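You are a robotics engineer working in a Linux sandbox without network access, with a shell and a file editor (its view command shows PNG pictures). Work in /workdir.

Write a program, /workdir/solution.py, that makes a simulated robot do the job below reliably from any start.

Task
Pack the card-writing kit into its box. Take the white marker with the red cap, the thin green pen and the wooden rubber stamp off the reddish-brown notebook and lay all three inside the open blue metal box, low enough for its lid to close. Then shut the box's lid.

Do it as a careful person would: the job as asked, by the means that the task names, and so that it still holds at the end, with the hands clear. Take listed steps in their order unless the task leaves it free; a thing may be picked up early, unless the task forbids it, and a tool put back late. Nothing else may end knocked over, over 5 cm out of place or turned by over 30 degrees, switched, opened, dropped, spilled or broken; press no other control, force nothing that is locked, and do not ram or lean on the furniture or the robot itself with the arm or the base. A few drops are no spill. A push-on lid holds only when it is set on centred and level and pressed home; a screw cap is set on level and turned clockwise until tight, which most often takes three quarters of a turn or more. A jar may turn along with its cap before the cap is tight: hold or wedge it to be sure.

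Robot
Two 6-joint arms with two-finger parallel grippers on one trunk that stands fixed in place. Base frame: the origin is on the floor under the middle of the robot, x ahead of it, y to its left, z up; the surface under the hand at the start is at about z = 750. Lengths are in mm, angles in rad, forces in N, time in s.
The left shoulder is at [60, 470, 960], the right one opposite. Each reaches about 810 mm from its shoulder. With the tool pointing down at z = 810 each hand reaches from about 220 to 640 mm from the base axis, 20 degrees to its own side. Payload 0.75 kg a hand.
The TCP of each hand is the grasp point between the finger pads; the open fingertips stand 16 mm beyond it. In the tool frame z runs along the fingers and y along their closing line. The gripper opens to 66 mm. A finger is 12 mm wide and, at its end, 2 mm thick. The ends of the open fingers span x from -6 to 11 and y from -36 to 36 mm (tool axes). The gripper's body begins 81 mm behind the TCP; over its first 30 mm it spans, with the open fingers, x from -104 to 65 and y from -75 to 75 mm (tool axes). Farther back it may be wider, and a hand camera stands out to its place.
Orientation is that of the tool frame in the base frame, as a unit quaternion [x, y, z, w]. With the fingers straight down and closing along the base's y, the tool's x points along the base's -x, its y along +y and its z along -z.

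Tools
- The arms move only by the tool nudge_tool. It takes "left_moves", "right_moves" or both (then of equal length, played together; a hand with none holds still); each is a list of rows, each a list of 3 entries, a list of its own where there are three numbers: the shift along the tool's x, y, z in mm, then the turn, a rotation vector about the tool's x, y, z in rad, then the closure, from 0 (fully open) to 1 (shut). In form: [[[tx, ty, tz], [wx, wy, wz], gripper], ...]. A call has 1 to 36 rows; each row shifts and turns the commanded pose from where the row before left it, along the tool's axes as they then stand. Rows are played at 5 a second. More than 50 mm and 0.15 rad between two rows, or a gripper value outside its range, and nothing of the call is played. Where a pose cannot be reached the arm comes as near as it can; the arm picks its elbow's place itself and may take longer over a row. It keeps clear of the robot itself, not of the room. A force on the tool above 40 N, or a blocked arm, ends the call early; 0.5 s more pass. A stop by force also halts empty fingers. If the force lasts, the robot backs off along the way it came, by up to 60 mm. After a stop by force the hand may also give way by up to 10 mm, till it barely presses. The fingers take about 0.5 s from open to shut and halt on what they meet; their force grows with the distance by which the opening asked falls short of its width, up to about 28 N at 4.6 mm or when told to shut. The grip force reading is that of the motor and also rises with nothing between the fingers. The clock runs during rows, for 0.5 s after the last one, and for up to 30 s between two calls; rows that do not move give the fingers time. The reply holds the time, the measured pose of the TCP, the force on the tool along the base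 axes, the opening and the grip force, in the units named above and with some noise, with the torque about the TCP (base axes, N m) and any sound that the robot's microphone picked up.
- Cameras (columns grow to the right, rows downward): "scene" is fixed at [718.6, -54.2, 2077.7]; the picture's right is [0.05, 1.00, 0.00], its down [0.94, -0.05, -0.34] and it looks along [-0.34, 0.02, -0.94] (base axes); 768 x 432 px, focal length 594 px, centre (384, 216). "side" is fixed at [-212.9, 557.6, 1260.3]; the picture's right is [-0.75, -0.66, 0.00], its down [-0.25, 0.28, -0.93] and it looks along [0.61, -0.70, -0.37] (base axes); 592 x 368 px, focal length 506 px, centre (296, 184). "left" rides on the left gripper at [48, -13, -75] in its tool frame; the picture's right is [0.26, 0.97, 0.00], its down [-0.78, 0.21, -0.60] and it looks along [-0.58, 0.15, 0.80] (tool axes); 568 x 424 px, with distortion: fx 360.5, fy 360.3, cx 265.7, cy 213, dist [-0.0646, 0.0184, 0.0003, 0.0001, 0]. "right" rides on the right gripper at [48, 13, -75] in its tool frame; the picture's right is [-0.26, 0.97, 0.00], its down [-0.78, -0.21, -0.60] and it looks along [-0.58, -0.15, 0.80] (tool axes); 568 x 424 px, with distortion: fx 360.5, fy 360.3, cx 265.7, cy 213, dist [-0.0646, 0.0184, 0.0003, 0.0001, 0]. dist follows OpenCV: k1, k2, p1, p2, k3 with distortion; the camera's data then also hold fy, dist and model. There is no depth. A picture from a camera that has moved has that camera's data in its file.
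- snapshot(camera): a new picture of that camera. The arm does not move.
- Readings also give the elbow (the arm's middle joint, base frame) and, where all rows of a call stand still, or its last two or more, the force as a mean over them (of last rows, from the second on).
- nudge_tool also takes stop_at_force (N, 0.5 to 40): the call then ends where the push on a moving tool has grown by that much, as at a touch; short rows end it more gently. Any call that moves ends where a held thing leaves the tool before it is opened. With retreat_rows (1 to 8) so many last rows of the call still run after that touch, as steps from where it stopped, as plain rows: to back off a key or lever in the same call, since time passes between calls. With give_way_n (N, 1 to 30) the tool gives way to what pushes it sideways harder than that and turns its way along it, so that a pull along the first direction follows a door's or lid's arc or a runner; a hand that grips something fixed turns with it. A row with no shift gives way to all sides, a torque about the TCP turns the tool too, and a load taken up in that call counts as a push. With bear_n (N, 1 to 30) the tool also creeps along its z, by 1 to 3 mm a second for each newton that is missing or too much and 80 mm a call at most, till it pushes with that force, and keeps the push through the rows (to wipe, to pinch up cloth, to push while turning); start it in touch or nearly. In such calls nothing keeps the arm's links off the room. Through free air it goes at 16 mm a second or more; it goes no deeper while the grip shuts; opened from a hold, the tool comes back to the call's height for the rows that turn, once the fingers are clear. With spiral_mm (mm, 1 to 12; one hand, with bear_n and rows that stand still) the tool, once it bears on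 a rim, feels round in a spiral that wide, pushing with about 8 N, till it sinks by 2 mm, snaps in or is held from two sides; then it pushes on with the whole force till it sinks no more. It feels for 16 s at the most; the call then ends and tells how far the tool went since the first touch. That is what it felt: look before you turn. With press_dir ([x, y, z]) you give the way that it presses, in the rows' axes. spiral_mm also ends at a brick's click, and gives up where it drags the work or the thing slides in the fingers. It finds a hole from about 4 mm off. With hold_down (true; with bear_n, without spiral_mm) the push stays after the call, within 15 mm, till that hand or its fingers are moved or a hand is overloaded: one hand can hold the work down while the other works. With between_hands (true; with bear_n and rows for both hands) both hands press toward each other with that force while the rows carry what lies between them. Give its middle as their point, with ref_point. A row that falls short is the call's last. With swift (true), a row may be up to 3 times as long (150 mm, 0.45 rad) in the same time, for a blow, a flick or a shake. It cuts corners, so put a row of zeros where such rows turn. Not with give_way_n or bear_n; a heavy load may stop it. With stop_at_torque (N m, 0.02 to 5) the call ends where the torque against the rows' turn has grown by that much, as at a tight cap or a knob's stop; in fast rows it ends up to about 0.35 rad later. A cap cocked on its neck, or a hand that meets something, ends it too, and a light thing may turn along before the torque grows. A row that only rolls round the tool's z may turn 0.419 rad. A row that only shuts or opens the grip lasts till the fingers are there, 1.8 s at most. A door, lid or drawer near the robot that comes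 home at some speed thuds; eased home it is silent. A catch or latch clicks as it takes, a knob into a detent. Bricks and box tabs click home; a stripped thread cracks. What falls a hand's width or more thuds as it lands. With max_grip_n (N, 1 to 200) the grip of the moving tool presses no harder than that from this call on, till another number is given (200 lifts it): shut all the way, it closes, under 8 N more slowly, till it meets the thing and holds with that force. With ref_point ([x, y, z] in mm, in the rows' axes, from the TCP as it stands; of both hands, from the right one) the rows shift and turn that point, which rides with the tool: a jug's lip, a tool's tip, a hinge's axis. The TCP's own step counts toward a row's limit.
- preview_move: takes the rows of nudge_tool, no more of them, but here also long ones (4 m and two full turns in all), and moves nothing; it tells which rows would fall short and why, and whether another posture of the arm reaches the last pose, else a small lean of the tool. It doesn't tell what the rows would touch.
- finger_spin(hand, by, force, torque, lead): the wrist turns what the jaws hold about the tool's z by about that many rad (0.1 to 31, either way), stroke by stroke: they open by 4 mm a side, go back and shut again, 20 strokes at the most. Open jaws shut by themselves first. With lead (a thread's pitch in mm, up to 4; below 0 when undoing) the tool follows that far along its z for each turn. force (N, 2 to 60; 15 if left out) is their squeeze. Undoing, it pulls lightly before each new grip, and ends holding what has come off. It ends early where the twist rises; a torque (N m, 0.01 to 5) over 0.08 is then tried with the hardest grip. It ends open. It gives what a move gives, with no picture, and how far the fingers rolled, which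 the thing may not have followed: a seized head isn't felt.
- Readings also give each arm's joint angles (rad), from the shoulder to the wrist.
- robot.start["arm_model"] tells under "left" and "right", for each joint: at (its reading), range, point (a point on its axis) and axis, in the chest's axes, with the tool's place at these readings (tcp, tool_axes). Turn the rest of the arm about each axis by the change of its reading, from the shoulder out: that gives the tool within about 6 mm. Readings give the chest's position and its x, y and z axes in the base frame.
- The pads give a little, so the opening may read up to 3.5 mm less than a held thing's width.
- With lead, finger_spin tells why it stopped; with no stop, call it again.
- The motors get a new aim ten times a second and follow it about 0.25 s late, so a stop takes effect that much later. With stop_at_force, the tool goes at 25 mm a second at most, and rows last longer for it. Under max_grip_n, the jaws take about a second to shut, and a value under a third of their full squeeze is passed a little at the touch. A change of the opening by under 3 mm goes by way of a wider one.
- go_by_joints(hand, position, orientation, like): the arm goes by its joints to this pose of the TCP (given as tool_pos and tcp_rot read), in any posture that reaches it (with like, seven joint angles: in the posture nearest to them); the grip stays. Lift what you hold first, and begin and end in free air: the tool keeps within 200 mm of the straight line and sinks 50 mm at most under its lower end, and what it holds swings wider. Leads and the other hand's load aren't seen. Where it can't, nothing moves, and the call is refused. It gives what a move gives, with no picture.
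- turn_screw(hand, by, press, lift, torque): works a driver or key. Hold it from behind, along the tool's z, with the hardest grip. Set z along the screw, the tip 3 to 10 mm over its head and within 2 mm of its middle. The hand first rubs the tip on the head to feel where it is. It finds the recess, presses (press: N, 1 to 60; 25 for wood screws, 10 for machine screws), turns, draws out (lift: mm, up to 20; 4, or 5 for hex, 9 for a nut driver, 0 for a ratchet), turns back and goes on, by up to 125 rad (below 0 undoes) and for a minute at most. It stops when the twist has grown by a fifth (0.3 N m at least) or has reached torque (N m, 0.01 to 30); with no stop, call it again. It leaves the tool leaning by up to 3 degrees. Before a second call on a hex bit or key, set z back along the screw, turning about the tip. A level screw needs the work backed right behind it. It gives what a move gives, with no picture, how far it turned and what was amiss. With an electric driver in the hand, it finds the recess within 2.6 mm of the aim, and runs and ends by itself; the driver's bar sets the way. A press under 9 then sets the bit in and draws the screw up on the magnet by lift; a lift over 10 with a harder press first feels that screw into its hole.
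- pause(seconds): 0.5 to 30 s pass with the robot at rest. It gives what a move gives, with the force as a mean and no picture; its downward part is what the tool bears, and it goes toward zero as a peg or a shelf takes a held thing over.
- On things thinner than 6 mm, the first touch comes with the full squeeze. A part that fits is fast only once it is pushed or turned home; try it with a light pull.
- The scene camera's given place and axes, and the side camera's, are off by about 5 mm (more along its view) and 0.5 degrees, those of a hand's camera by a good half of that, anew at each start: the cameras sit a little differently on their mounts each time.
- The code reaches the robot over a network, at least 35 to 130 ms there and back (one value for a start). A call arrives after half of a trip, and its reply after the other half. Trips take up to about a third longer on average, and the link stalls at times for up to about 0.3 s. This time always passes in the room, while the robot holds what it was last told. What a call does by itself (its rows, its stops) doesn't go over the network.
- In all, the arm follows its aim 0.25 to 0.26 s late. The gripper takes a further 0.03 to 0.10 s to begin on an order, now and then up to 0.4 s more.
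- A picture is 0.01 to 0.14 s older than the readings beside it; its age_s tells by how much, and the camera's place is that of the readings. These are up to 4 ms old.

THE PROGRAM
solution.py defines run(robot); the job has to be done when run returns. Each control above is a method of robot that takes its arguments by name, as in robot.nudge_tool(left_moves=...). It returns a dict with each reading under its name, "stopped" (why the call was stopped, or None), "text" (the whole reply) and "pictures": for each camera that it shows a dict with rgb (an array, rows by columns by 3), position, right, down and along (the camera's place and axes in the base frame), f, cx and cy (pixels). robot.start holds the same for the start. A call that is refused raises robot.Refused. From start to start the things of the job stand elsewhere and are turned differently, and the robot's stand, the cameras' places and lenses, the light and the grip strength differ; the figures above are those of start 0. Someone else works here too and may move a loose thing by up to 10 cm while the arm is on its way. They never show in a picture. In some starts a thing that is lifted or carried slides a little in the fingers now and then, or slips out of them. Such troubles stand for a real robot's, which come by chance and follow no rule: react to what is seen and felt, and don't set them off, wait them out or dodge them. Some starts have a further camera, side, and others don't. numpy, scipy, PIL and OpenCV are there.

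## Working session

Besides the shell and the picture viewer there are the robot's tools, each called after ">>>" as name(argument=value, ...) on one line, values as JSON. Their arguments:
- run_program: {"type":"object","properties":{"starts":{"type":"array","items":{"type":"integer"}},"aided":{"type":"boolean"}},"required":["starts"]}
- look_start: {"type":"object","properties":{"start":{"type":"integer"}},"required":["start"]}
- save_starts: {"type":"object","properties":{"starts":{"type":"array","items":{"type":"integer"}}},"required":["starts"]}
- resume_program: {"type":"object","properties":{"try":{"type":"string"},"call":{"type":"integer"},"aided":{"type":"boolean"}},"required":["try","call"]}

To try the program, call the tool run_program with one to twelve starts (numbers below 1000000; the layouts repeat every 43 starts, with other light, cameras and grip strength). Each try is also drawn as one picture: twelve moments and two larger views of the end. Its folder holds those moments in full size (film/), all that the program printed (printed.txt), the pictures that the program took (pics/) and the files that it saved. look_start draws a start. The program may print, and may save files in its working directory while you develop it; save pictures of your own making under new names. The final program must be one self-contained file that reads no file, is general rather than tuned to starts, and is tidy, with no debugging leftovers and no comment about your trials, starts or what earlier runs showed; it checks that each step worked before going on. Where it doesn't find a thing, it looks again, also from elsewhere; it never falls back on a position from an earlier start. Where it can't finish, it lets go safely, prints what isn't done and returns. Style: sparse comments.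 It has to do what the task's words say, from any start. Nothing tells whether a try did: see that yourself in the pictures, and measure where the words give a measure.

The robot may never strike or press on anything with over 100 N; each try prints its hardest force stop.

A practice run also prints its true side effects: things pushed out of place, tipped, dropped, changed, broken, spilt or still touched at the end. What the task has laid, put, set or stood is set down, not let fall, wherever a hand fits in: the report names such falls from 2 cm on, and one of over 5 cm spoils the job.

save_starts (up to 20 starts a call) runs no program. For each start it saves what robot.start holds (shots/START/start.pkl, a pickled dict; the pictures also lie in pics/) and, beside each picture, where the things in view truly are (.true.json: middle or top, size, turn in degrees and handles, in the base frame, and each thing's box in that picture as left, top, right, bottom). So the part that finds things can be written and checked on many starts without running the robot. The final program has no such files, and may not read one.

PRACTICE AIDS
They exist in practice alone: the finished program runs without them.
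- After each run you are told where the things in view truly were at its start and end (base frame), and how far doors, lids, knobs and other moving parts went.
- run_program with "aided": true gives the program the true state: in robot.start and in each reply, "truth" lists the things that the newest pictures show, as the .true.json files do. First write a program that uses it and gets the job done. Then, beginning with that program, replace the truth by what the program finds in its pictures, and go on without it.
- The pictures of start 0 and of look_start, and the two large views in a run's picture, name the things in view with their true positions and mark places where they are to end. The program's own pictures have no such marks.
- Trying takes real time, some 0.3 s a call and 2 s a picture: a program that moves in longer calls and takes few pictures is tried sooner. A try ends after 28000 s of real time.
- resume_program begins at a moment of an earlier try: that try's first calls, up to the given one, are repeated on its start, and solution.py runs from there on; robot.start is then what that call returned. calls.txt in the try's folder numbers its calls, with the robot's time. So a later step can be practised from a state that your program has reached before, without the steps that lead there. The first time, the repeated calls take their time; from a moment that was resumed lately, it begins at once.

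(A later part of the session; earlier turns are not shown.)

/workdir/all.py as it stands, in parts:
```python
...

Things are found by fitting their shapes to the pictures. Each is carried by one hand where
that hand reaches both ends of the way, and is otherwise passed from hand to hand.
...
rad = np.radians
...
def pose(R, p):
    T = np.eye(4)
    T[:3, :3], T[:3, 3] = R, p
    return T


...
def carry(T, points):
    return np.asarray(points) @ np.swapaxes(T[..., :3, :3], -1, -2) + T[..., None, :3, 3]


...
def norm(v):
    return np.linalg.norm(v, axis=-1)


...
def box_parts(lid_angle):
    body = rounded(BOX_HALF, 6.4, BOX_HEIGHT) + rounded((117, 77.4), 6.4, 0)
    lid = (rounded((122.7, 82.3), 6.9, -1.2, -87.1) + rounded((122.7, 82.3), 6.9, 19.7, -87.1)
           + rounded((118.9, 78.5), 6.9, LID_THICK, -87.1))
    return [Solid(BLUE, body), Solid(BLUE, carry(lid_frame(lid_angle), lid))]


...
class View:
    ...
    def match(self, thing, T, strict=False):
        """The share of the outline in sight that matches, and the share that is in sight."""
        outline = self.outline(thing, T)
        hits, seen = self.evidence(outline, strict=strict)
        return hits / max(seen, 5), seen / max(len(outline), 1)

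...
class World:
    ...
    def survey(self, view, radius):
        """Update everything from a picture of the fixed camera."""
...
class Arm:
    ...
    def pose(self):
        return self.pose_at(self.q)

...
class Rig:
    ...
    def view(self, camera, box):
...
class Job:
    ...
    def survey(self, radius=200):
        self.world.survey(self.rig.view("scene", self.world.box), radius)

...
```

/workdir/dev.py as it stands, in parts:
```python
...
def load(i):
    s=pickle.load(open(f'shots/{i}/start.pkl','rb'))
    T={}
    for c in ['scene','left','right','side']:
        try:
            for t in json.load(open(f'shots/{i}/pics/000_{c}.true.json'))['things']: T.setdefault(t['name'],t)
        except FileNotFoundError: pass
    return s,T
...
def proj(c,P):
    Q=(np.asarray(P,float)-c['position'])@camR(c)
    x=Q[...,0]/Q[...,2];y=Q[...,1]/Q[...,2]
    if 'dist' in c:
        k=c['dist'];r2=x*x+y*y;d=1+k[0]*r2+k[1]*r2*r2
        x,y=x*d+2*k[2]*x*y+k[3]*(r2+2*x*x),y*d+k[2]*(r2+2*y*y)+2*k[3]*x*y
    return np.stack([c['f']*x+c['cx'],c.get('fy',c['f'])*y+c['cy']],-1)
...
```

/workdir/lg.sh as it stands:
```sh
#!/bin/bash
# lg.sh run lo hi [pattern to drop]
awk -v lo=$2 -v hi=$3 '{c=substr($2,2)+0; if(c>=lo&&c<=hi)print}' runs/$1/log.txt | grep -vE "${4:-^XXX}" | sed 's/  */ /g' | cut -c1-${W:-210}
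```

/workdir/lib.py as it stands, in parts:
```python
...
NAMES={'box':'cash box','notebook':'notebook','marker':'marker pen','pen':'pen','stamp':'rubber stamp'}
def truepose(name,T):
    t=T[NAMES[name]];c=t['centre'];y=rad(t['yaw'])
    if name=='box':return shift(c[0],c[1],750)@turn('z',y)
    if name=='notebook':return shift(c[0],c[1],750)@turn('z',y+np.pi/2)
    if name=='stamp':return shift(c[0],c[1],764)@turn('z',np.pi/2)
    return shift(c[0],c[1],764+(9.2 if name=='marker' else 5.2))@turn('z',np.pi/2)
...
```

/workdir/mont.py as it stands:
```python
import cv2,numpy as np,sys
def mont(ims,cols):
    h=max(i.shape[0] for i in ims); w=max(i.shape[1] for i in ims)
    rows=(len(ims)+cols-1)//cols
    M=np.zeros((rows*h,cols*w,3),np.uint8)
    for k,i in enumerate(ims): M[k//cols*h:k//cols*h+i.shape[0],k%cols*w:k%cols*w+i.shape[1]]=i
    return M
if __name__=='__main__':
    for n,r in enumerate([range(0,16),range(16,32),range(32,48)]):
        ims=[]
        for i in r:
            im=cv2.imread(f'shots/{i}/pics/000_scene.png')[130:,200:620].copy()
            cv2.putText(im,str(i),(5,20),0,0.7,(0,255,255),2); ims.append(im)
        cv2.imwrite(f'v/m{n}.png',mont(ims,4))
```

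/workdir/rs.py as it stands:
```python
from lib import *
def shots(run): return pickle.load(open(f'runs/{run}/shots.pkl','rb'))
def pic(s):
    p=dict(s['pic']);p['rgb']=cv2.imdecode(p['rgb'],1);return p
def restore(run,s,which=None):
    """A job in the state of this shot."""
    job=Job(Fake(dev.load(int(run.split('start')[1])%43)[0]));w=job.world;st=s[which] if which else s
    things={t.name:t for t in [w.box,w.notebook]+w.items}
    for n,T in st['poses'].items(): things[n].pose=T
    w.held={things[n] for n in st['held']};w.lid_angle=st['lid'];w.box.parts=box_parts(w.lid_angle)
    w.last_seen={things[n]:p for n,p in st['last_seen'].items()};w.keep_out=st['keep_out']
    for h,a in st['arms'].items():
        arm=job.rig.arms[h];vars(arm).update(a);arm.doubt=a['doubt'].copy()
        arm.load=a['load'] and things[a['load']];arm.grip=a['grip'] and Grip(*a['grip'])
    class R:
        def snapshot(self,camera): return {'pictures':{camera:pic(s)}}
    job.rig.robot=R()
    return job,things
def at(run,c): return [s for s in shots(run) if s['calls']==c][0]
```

```bash
cd /workdir && cat ov.py; python3 ov.py 015_start135:173-192s
```

```text
import glob,sys,cv2,re
from mont import mont
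# ov.py run:lo-hi[s] ...
ims=[]
for a in sys.argv[1:]:
    d,r=a.split(':');sc=r.endswith('s');lo,hi=map(int,r.rstrip('s').split('-'))
    for f in sorted(glob.glob('runs/'+d+'/o*.jpg')):
        if lo<=int(re.findall(r'o(\d+)_',f)[-1])<=hi and (sc or 'scene' not in f):
            i=cv2.imread(f);ims.append(cv2.resize(i if i.shape[1]==568 else i[:,100:680],(426,318),interpolation=cv2.INTER_AREA))
cv2.imwrite('v/a.png',mont(ims,min(4,len(ims))));print(len(ims))
6
```

View /workdir/v/a.png

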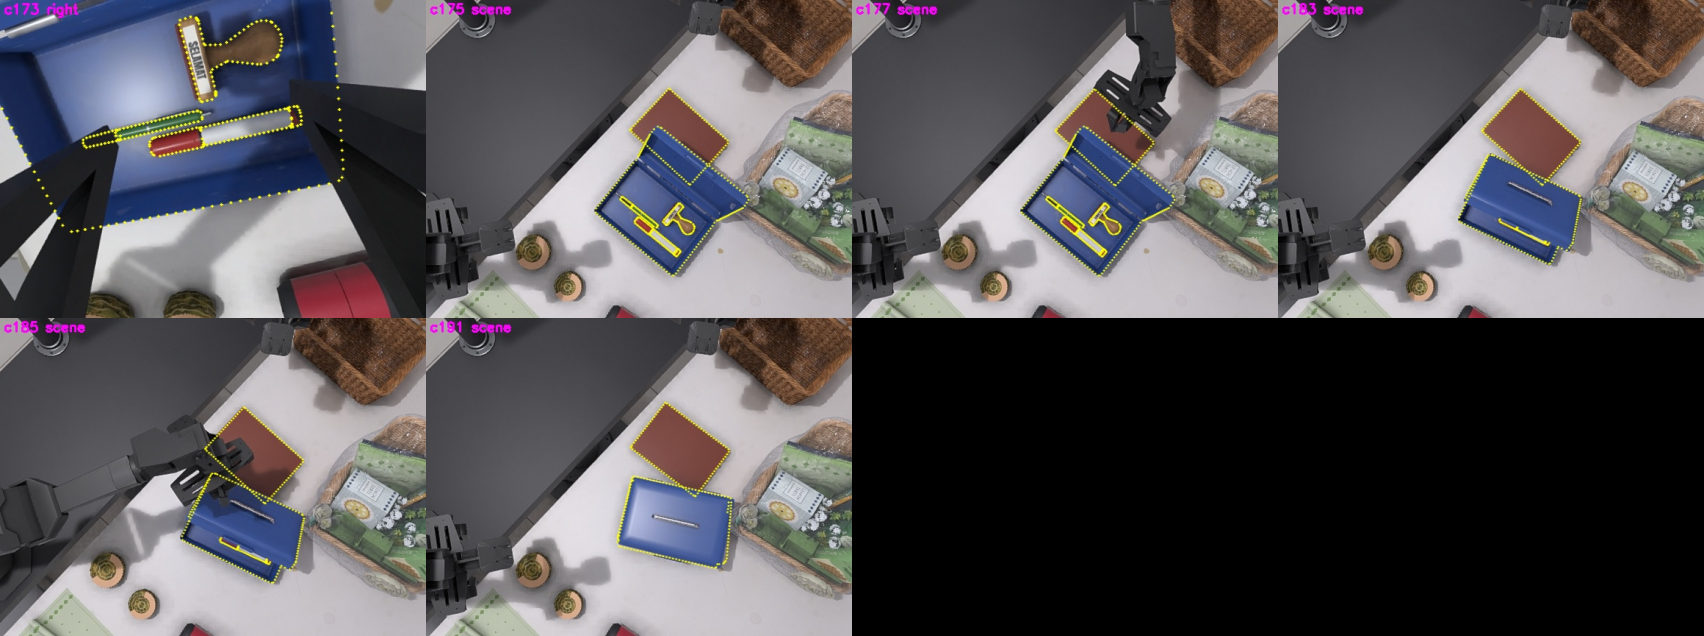

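```bash
cd /workdir && ls runs/015_start135/film | head -30; ls runs/015_start135/pics | grep -E "^(000|17[0-9]|18[0-9]|19[01])_.*png"; ls shots/6/pics; python3 - <<'E'
from rs import *
S={s['calls']:s for s in shots('015_start135')}
ims=[]
for c in (175,183,191):
    im=pic(S[c])['rgb'][...,::-1]
    ims.append(cv2.resize(im[130:400,350:700],None,fx=2,fy=2,interpolation=cv2.INTER_CUBIC))
print(S[175]['pic']['position'],S[175]['pic']['along'])
cv2.imwrite('v/a.png',np.hstack(ims))
E
```

```text
00_0s.png
01_540s.png
02_914s.png
03_1063s.png
04_1165s.png
05_1303s.png
06_1347s.png
07_1416s.png
08_1469s.png
09_1516s.png
10_1583s.png
11_1603s.png
000_left.png
000_right.png
000_scene.png
000_side.png
178_scene.png
180_scene.png
000_left.json
000_left.png
000_left.true.json
000_right.json
000_right.png
000_right.true.json
000_scene.json
000_scene.png
000_scene.true.json
000_side.json
000_side.png
000_side.true.json
[ 390.3  -63.5 1799.5] [-0.1  0.1 -1. ]
```

View /workdir/v/a.png

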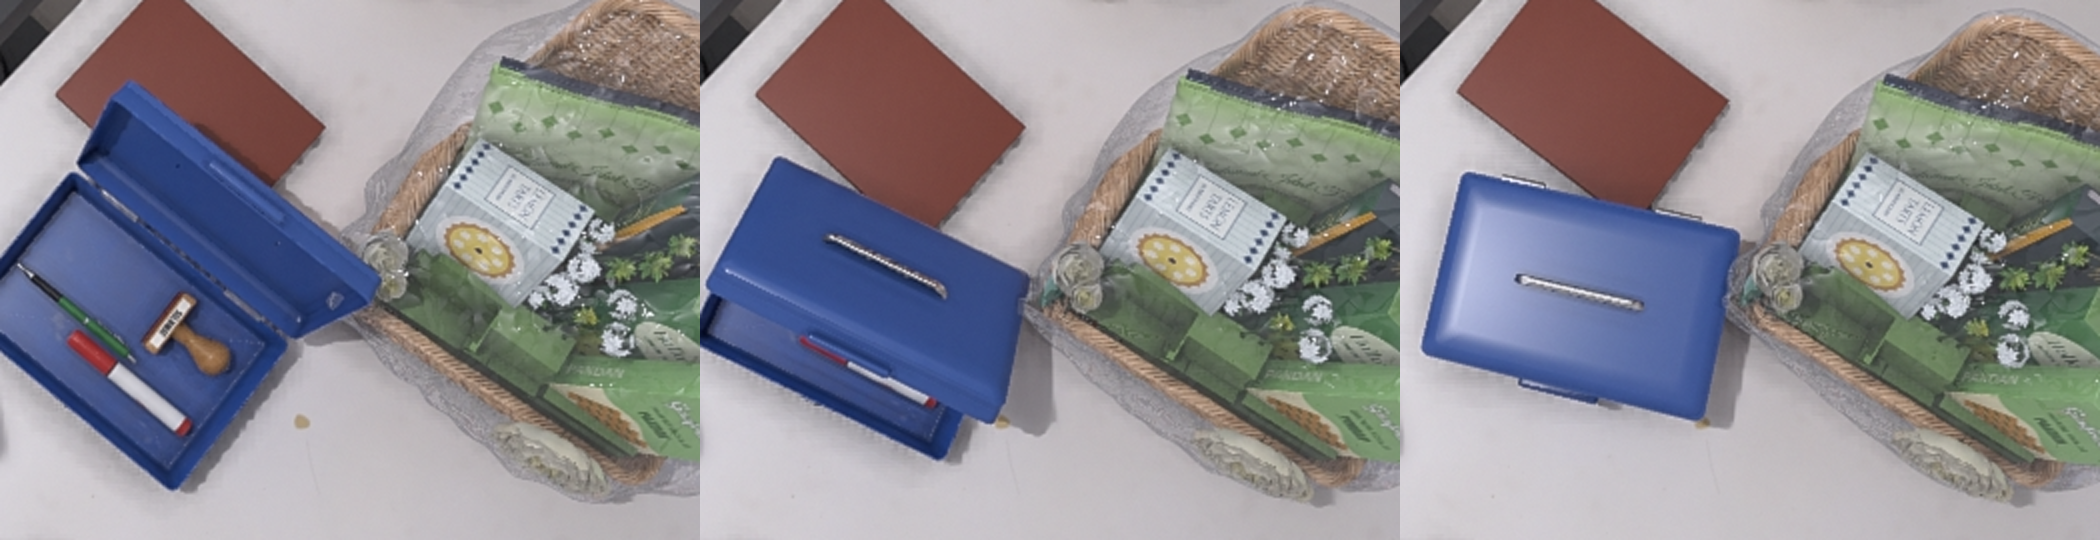

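```bash
cd /workdir && cat lib.py; cat dev.py | head -40; python3 - <<'E'
import json
for f in ('scene','side','left'):
    t=json.load(open(f'shots/6/pics/000_{f}.true.json'))
    t=t['things'] if isinstance(t,dict) and 'things' in t else t
    for x in t:
        if any(k in x['name'] for k in ('hamper','film','rose','flower','box','bow')): print(f,{k:v for k,v in x.items() if k not in('box','box_in_picture')})
    break
E
```

```text
import glob
exec(compile(''.join(open(f).read() for f in sorted(glob.glob('/workdir/src/*.py'))),'all.py','exec'))
open('/workdir/all.py','w').write(''.join(open(f).read() for f in sorted(glob.glob('/workdir/src/*.py'))))
import dev,time,pickle
from mont import mont
np.set_printoptions(precision=1,suppress=True,linewidth=200)
NAMES={'box':'cash box','notebook':'notebook','marker':'marker pen','pen':'pen','stamp':'rubber stamp'}
def truepose(name,T):
    t=T[NAMES[name]];c=t['centre'];y=rad(t['yaw'])
    if name=='box':return shift(c[0],c[1],750)@turn('z',y)
    if name=='notebook':return shift(c[0],c[1],750)@turn('z',y+np.pi/2)
    if name=='stamp':return shift(c[0],c[1],764)@turn('z',np.pi/2)
    return shift(c[0],c[1],764+(9.2 if name=='marker' else 5.2))@turn('z',np.pi/2)
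def paint(view,things,s=1):
    im=cv2.resize(view.rgb[...,::-1].astype(np.uint8),None,fx=s,fy=s,interpolation=cv2.INTER_CUBIC)
    for t in things:
        if t.pose is None: continue
        o=view.outline(t,t.pose)
        for u,v in (view.project(o[:,:3])+.5)*s-.5:
            if abs(u)<3000 and abs(v)<3000: cv2.circle(im,(int(u*16),int(v*16)),24,(0,255,255),-1,cv2.LINE_AA,4)
    return im
def mapim(view):
    pal=np.array([(255,80,0),(40,60,130),(0,0,255),(230,230,230),(0,220,0),(0,190,240),(90,40,90)],np.float32)
    return np.clip(np.tensordot(view.maps[:7],pal,(0,0)),0,255).astype(np.uint8)
class Fake:
    def __init__(s,start): s.start=start
def truejob(i):
    s,T=dev.load(i);job=Job(Fake(s));w=job.world
    for t in [w.box,w.notebook]+w.items:t.pose=truepose(t.name,T)
    w.fence();return job,s,T
def describe(T):
    z=T[:3,2];x=-T[:3,0]
    return '(%4.0f %4.0f %4.0f) tilt%3.0f yaw%5.0f'%(*T[:3,3],np.degrees(np.arccos(-z[2])),np.degrees(np.arctan2(x[1],x[0])))
import json,pickle,cv2,numpy as np
from scipy.spatial.transform import Rotation as Rot
from mont import mont
def load(i):
    s=pickle.load(open(f'shots/{i}/start.pkl','rb'))
    T={}
    for c in ['scene','left','right','side']:
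        try:
            for t in json.load(open(f'shots/{i}/pics/000_{c}.true.json'))['things']: T.setdefault(t['name'],t)
        except FileNotFoundError: pass
    return s,T
def camR(c):
    R=np.array([c['right'],c['down'],c['along']],float).T
    u,_,v=np.linalg.svd(R); return u@v
def proj(c,P):
    Q=(np.asarray(P,float)-c['position'])@camR(c)
    x=Q[...,0]/Q[...,2];y=Q[...,1]/Q[...,2]
    if 'dist' in c:
        k=c['dist'];r2=x*x+y*y;d=1+k[0]*r2+k[1]*r2*r2
        x,y=x*d+2*k[2]*x*y+k[3]*(r2+2*x*x),y*d+k[2]*(r2+2*y*y)+2*k[3]*x*y
    return np.stack([c['f']*x+c['cx'],c.get('fy',c['f'])*y+c['cy']],-1)
def ray(c,uv):
    uv=np.asarray(uv,float).reshape(-1,1,2)
    K=np.array([[c['f'],0,c['cx']],[0,c.get('fy',c['f']),c['cy']],[0,0,1]])
    xy=cv2.undistortPoints(uv,K,np.array(c.get('dist',np.zeros(5)),float)).reshape(-1,2)
    return np.c_[xy,np.ones(len(xy))]@camR(c).T
def onz(c,uv,z):
    d=ray(c,uv); return c['position']+d*((z-c['position'][2])/d[:,2:])
def rz(a): return Rot.from_euler('z',a,degrees=True).as_matrix()
def rx(a): return Rot.from_euler('x',a,degrees=True).as_matrix()
def boxedges(lo,hi):
    E=[]
    for a in range(3):
        b,c=(a+1)%3,(a+2)%3
        for u in(lo,hi):
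            for v in(lo,hi):
                p=np.zeros(3);p[b]=u[b];p[c]=v[c];q=p.copy();p[a]=lo[a];q[a]=hi[a];E.append([p,q])
    return np.array(E)
def draw(im,c,E,col,s=1):
    for e in E:
scene {'name': 'cash box', 'centre': [439.0, -54.0, 776.0], 'size': [250.0, 168.0, 53.0], 'yaw': 4.0, 'tilt': 0, 'foot_top_z': [750.0, 803.0]}
scene {'name': 'cash box lid', 'centre': [430.0, 76.0, 884.0], 'handles': [[429.0, 82.0, 970.0]], 'moves': 'turns', 'axis': [-1.0, -0.07, 0.0], 'pivot': [433.0, 32.0, 804.0], 'now': 105.0, 'shut_open': [0.0, 105.0]}
scene {'name': 'lemon tart box', 'centre': [603.0, 196.0, 887.0], 'size': [100.0, 57.0, 152.0], 'yaw': 5.0, 'tilt': 25, 'foot_top_z': [797.0, 977.0]}
scene {'name': 'white flower sprig', 'centre': [663.0, 183.0, 899.0], 'size': [46.0, 32.0, 182.0], 'yaw': -82.0, 'tilt': 17, 'foot_top_z': [804.0, 994.0]}
scene {'name': 'white flower sprig', 'centre': [650.0, 238.0, 892.0], 'size': [30.0, 18.0, 159.0], 'yaw': -81.0, 'tilt': 3, 'foot_top_z': [812.0, 971.0]}
scene {'name': 'white flower sprig', 'centre': [697.0, 179.0, 901.0], 'size': [47.0, 33.0, 180.0], 'yaw': -81.0, 'tilt': 12, 'foot_top_z': [808.0, 994.0]}
```

```bash
cd /workdir && python3 - <<'E'
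from lib import *
seen={}
for i in range(43):
    s,T=dev.load(i)
    n=np.array(T['notebook']['centre'])
    for k,t in T.items():
        if k not in seen and k not in NAMES.values():
            seen[k]=(np.array(t['centre'])-n*[1,1,0],t.get('size'),t.get('yaw'),t.get('foot_top_z'))
for k,v in seen.items():print(k,*v)
# box far corners relative to the notebook, lid sweep
rows=[]
for i in range(43):
    s,T=dev.load(i);n=np.array(T['notebook']['centre'])*[1,1,0];B=truepose('box',T)
    pts=np.concatenate([carry(B,box_parts(a)[1].corners) for a in rad(np.arange(0,106,5))])-n
    d=norm(pts[:,:2]-[200,-85]);k=d.argmin()
    rows.append((d[k],i,pts[k],T['cash box']['yaw']))
for r in sorted(rows,key=lambda r:r[0])[:14]:print('%.0f'%r[0],*r[1:])
E
python3 - <<'E'
import sys;sys.path.insert(0,'/workdir')
import os;os.chdir('/workdir')
from lib import *
ims=[]
for i in (3,5,10,12,14,16,20,21,24,26,33,34):
    s,T=dev.load(i);n=np.array(T['notebook']['centre'])*[1,1,0];c=s['pictures']['scene'];im=c['rgb'][...,::-1].copy()
    P=n+[200,-85,850];u,v=dev.proj(c,P).astype(int);k=5
    big=cv2.resize(im,None,fx=k,fy=k,interpolation=cv2.INTER_CUBIC)
    for z,col in((800,(255,0,0)),(850,(0,0,255)),(900,(0,255,0))):
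        q=(dev.proj(c,n+[200,-85,z])*k).astype(int);cv2.circle(big,tuple(q),3,col,-1)
    crop=big[max(0,(v-35)*k):(v+35)*k,max(0,(u-42)*k):(u+42)*k];crop=cv2.resize(crop,(420,350));cv2.putText(crop,str(i),(5,20),0,.7,(255,0,255),2);ims.append(crop)
cv2.imwrite('v/a.png',mont(ims,4))
E
```

```text
cash box lid [ 79. -68. 884.] None None None
prayer mat case [255. 149. 954.] [182.0, 31.0, 116.0] 21.0 [871.0, 1036.0]
lemon tart box [253.  56. 887.] [100.0, 57.0, 152.0] 5.0 [797.0, 977.0]
white flower sprig [313.  43. 899.] [46.0, 32.0, 182.0] -82.0 [804.0, 994.0]
large brocade gift tub [ -70. -460.  767.] [84.0, 84.0, 35.0] -90.0 [750.0, 785.0]
leaf sprig [311.  94. 918.] [49.0, 36.0, 212.0] -81.0 [809.0, 1026.0]
small brocade gift tub [  50. -460.  768.] [68.0, 68.0, 36.0] -90.0 [750.0, 786.0]
shrink film [326.  98. 903.] None None None
heat gun switch [ 222. -507.  804.] None None None
heat gun [ 293. -482.  782.] [238.0, 188.0, 64.0] 10.0 [750.0, 814.0]
lining cloth [ -10. -660.  756.] None None None
packed hamper lid [318. 200. 976.] None None None
heat gun plug [ 190. -858.  900.] [36.0, 40.0, 43.0] 180.0 [880.0, 920.0]
heat gun cord [ 244. -729.  757.] None None None
1 6 [200.6 -85.1 828. ] 4.0
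1 0 [199.6 -86.2 969. ] -1.0
2 15 [201.8 -84.3 967.9] 0.0
22 23 [180.2 -94.5 955.9] -3.0
28 3 [ 198.3 -112.5  955.9] -92.0
34 40 [ 170.6 -101.3  955.9] -13.0
34 17 [ 174.6 -107.7  955.9] -15.0
37 32 [ 227.4 -109.4  957.8] -18.0
43 37 [ 188.3 -126.6  802.8] -167.0
46 7 [ 197.4 -131.2  957.8] -23.0
67 9 [ 193.3 -151.5  802.8] -171.0
76 5 [ 166.5 -152.8  955.9] -99.0
82 1 [ 214.3 -165.6  802.8] -179.0
82 4 [ 120.3 -104.4  802.8] 92.0
```

View /workdir/v/a.png

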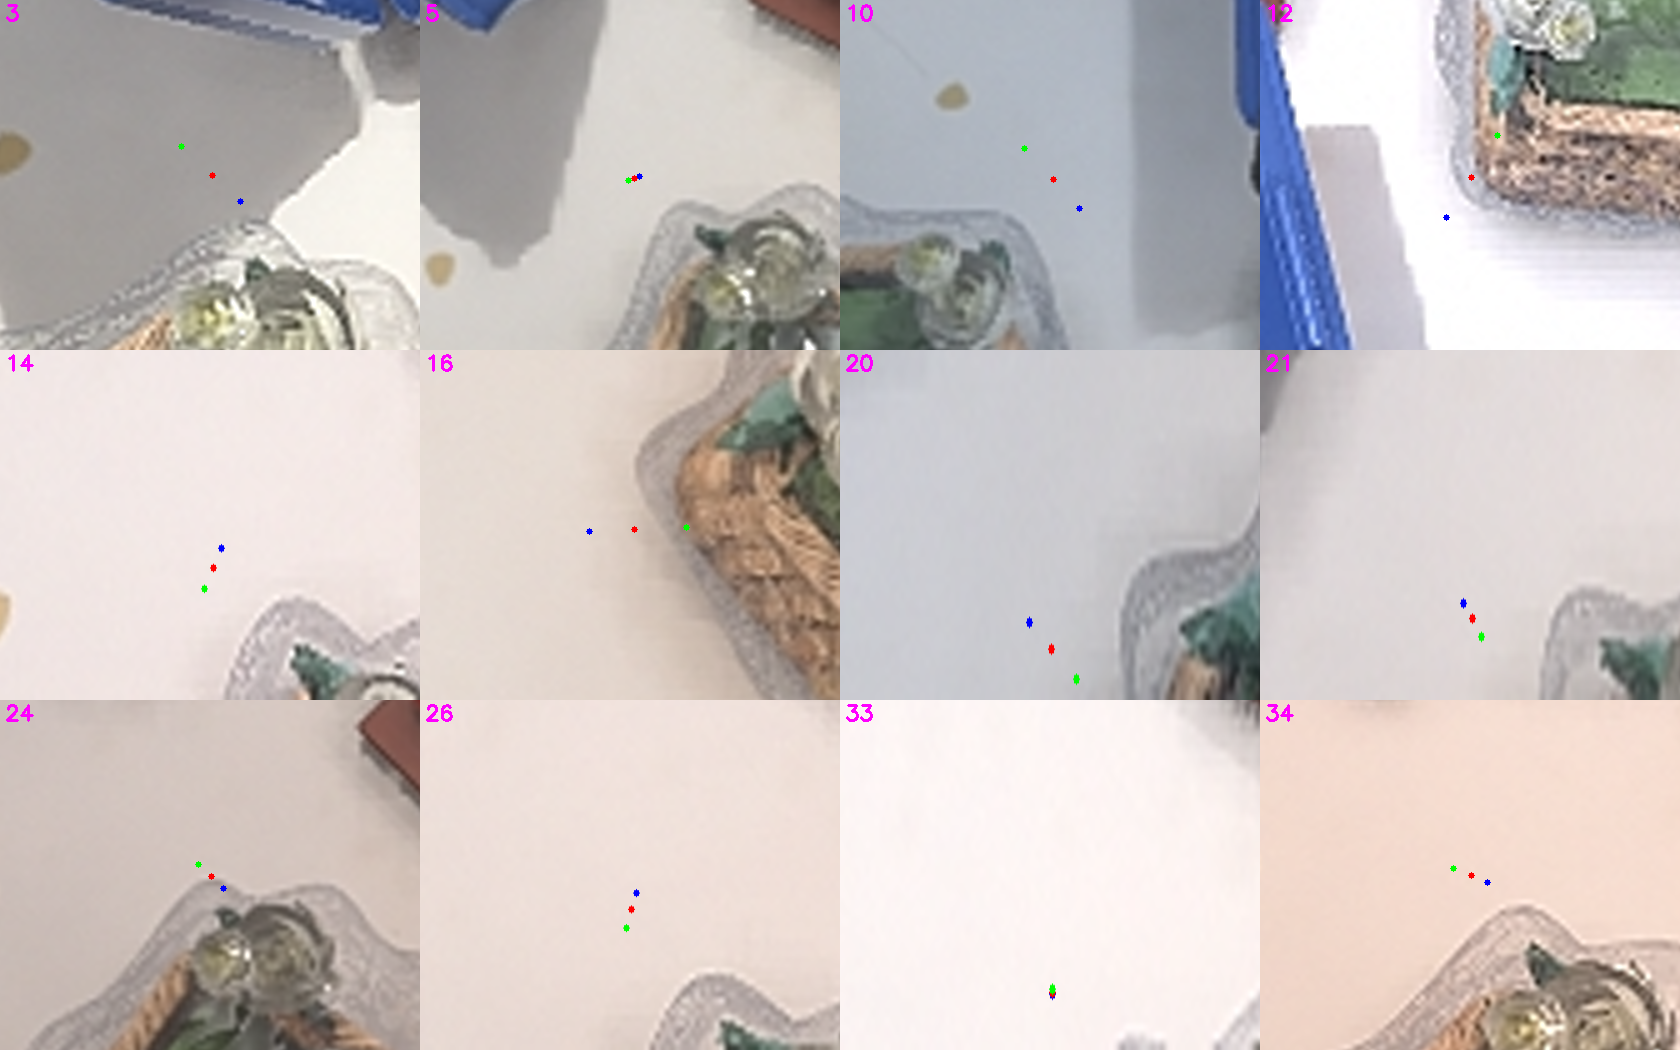

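```bash
cd /workdir && W=250 ./lg.sh 015_start112 0 16; cat u7.py
```

```text
 0.0 c0 mounts [ 1.2 1.9 -2.8] [ 1.4 -5. -0. ]
 4.1 c1 follow l (216 300 1068) tilt0 yaw-55 miss [ 1. -0.1 -1.7 0.4 0.2 -0.1] w 66.1 F [7.5, -10.3, 8.6]
 7.1 c2 follow r (216 -300 1068) tilt1 yaw55 miss [ 0.7 0.4 -2.3 -0.4 0.5 -0.2] w 66.0 F [7.9, 10.2, 7.5]
 7.1 c3 survey lid 105 b (380 -90 750) tilt0 yaw19 0.94/1.00 | n (364 142 750) tilt0 yaw-1 0.64/1.00 | m (477 141 759) tilt0 yaw-91 0.97/1.00 | p (415 142 769) tilt0 yaw-92 0.90/1.00 | s (345 142 764) tilt0 yaw-92 1.00/1.00
 7.1 c4 look left True (216 294 1071) tilt3 yaw-55 innov [ 0.4 -6.4 2.8 -3.2 0.3 0.4] dq [ 0.7 -0.5 -0.1 -2.3 -1.4 0.2] c [ 1.1 0.2 0.2 -0.1 -0. -0. ] b 0.96/0.47 n 0.60/0.99 m 0.35/1.00 p 0.83/1.00 s 0.97/1.00
 7.1 c5 look right True (220 -299 1067) tilt5 yaw54 innov [ 4.8 1. -0.4 -3.3 -3.6 -1.1] dq [ 1.3 0.1 0. -4.7 -0. 2. ] c [-3.5 7.9 -0.4 -0.1 -0.1 -0.3] b 0.98/0.91 n 0.69/0.53 m 0.29/1.00 p 0.78/0.94 s 0.93/1.00
 7.1 c5 TROUBLE no hand gets the marker into the box
 7.1 c6 survey lid 105 b (380 -90 750) tilt0 yaw19 0.94/1.00 | n (405 141 750) tilt0 yaw-1 0.97/1.00 | m (477 141 759) tilt0 yaw-91 0.98/1.00 | p (415 142 769) tilt0 yaw-92 0.90/1.00 | s (345 141 764) tilt0 yaw-89 1.00/1.00
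 7.1 c7 look left True (216 294 1071) tilt3 yaw-55 innov [-0.3 0.5 0.3 0.1 -0.4 -0.1] dq [ 0.7 -0.5 -0.1 -2.1 -1.5 0.4] c [ 0.3 0.5 0.4 -0.1 -0.2 -0. ] b 0.97/0.48 n 0.92/1.00 m 0.19/1.00 p 0.79/1.00 s 0.97/1.00
 7.1 c8 look right True (219 -298 1067) tilt5 yaw53 innov [-1.1 0.1 -0.6 -0.1 -0.1 -0.3] dq [ 1.3 0.1 0. -4.7 0. 2.2] c [-4.7 8.4 -1.1 -0.2 -0.2 -0.5] b 0.98/0.91 n 0.68/0.57 m 0.18/1.00 p 0.83/0.94 s 0.93/1.00
 7.1 c8 TROUBLE no hand gets the marker into the box
 7.1 c9 survey lid 105 b (380 -90 750) tilt0 yaw19 0.94/1.00 | n (405 141 750) tilt0 yaw-1 0.97/1.00 | m (477 141 759) tilt0 yaw-90 0.98/1.00 | p (416 141 769) tilt0 yaw-91 0.86/1.00 | s (345 141 764) tilt0 yaw-89 1.00/1.00
 7.1 c10 look left True (216 294 1071) tilt3 yaw-55 innov [ 0.1 0.1 0.1 0. -0.1 -0.1] dq [ 0.7 -0.5 -0.1 -2.1 -1.5 0.4] c [ 0.3 0.6 0.5 -0.1 -0.2 -0. ] b 0.97/0.47 n 0.93/1.00 m 0.16/1.00 p 0.82/1.00 s 0.98/1.00
 7.1 c11 look right True (219 -298 1067) tilt5 yaw53 innov [-0.8 0.2 -0.2 0. -0.1 -0.2] dq [ 1.3 0.1 0.1 -4.7 -0. 2.2] c [-5.4 8.6 -1.3 -0.2 -0.2 -0.5] b 0.98/0.91 n 0.66/0.58 m 0.14/1.00 p 0.75/0.97 s 0.93/1.00
 7.1 c11 TROUBLE no hand gets the marker into the box
 7.1 c12 survey lid 105 b (380 -90 750) tilt0 yaw19 0.94/1.00 | n (405 141 750) tilt0 yaw-1 0.96/1.00 | m (477 141 759) tilt0 yaw-90 0.97/1.00 | p (416 142 769) tilt0 yaw-92 0.91/1.00 | s (344 141 764) tilt0 yaw-89 1.00/1.00
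 7.1 c13 look left True (216 295 1071) tilt3 yaw-55 innov [-0.1 0.2 -0. -0. -0.1 -0. ] dq [ 0.7 -0.5 -0.1 -2.1 -1.5 0.4] c [ 0.2 0.8 0.5 -0.1 -0.3 -0. ] b 0.96/0.47 n 0.94/1.00 m 0.14/1.00 p 0.82/1.00 s 0.98/1.00
 7.1 c14 look right True (218 -298 1067) tilt5 yaw53 innov [-0.5 0. -0. 0. -0.1 -0.1] dq [ 1.3 0.1 0.1 -4.7 -0. 2.3] c [-6. 8.7 -1.3 -0.2 -0.3 -0.6] b 0.98/0.91 n 0.67/0.56 m 0.13/1.00 p 0.77/0.96 s 0.92/1.00
 7.1 c14 TROUBLE no hand gets the marker into the box
 7.1 c15 survey lid 105 b (380 -90 750) tilt0 yaw19 0.94/1.00 | n (405 141 750) tilt0 yaw-1 0.97/1.00 | m (477 141 759) tilt0 yaw-90 0.98/1.00 | p (416 142 769) tilt0 yaw-92 0.90/1.00 | s (344 141 764) tilt0 yaw-89 1.00/1.00
 7.1 c16 look left True (216 295 1071) tilt3 yaw-55 innov [ 0. 0.1 0.1 -0. -0. -0. ] dq [ 0.7 -0.5 -0.1 -2.1 -1.5 0.5] c [ 0.2 0.8 0.6 -0.1 -0.3 -0.1] b 0.96/0.47 n 0.93/1.00 m 0.12/1.00 p 0.80/1.00 s 0.98/1.00
from lib import *
import sys
for i in range(int(sys.argv[1]),int(sys.argv[2])):
    job,s,T=truejob(i);w=job.world;P=job.planner;t0=time.time();st=w.items[2]
    for it,y in zip(w.items[:2],(-45,45)): it.pose=w.box.pose@shift(0,y,2)@it.lying[0][0]
    try:
        arm,pick=P.fetching(st);g=st.picks[pick.index];sp=P.spots_in_box(st);o=job.rig.other(arm);on=P.onward(o,st,sp)
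        sc,m=P.delivering(arm,st,g,sp,on)
        out='%s pick %3.0f pass %3.0f place %3.0f apart %2.0f giver %s taker %s down %.2f'%(arm.hand[0],pick.score,m.score,on(m.take),P.hands_apart(arm,g,[m.take])[0],describe(m.giver_pose),describe(m.giver_pose@inverse(g.pose)@m.take.pose)[17:],-(m.giver_pose@inverse(g.pose)@m.take.pose@o.mount)[2,2])
    except Trouble as e: out=str(e)
    st.pose=w.box.pose@st.lying[0][0]
    try: arm,poses=P.lowering();out+=' | lid %s %3.0f t%2.0f'%(arm.hand[0],P.comfort(arm,poses,0,lid=False).min(),np.degrees(np.arccos(-poses[0,2,2])))
    except Trouble as e: out+=str(e)
    print('%2d'%i,out,'%.0fs'%(time.time()-t0),flush=True)
```

```bash
cd /workdir && cat sc1.py; python3 sc1.py 015_start112:3 015_start112:6
```

```text
from rs import *
import sys
ims=[]
for a in sys.argv[1:]:
    run,c=a.split(':');s=at(run,int(c));job,th=restore(run,s,'post');v=job.rig.view(s['camera'],job.world.box)
    if s['camera']=='scene':
        t=th['stamp'].pose if th['stamp'].pose is not None else th['box'].pose
        u,w=v.project(t[None,:3,3])[0].astype(int);k=4;r=53
        im=paint(v,job.world.items,k)[max(0,(w-40)*k):(w+40)*k,max(0,(u-r)*k):(u+r)*k];mp=cv2.resize(mapim(v),None,fx=k,fy=k,interpolation=0)[max(0,(w-40)*k):(w+40)*k,max(0,(u-r)*k):(u+r)*k]
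    else: im=paint(v,job.world.items);mp=mapim(v)
    ims+=[cv2.resize(im,(424,320)),cv2.resize(mp,(424,320))]
cv2.imwrite('v/a.png',mont(ims,4))
```

View /workdir/v/a.png

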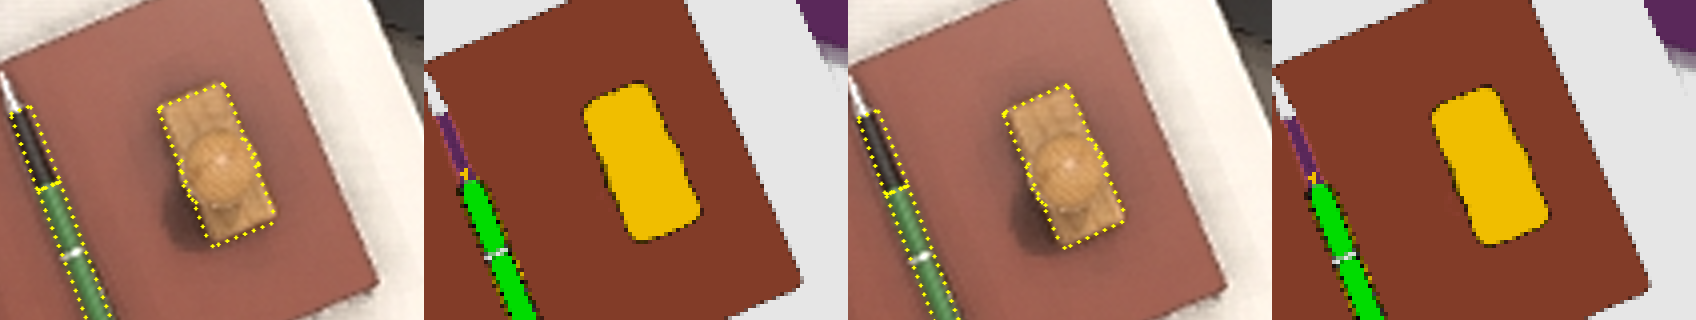

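```bash
cd /workdir && cat > x1.py <<'E'
# first survey, repeated with different random draws, on every run's first picture
from rs import *
import sys,glob
reps=int(sys.argv[1]);bad=0;n=0;t0=time.time()
for d in sorted(sum([glob.glob('runs/'+p) for p in sys.argv[2:]],[])):
    run=d.split('/')[1];s=shots(run)[0];_,T=dev.load(int(run.split('start')[1])%43)
    job,th=restore(run,s);v=job.rig.view('scene',job.world.box)
    for r in range(reps):
        w=World();v.box=w.box;w.survey(v,200);n+=1
        out=[]
        for t in [w.box,w.notebook]+w.items:
            if t.pose is None: out.append(t.name+' none');continue
            e=t.pose[:3,3]-truepose(t.name,T)[:3,3]
            if norm(e[:2])>24 or abs(e[2])>3: out.append('%s %s %.2f/%.2f'%(t.name,e,*v.match(t,t.pose)))
        if out: bad+=1;print(run,r,out,flush=True)
print(bad,'of',n,'%.0f s'%(time.time()-t0))
E
timeout 560 python3 x1.py 12 '015_start112' & timeout 560 python3 x1.py 2 '01[345]*'; wait
```

```text
013_start12 0 ['marker none']
015_start112 0 ['notebook [-35.9   1.6   0. ] 0.64/1.00', 'marker [  7.2   1.1 -14. ] 0.97/1.00']
013_start12 1 ['marker none']
013_start25 1 ['notebook [-27.5   6.3   0. ] 0.57/0.94', 'marker [ 15.5  11.1 -14. ] 0.94/0.85']
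015_start112 11 ['notebook [-35.9   1.6   0. ] 0.64/1.00', 'marker [  7.1   1.  -14. ] 0.97/1.00']
2 of 12 66 s
014_start86 0 ['pen none']
014_start86 1 ['pen none']
5 of 60 345 s
```

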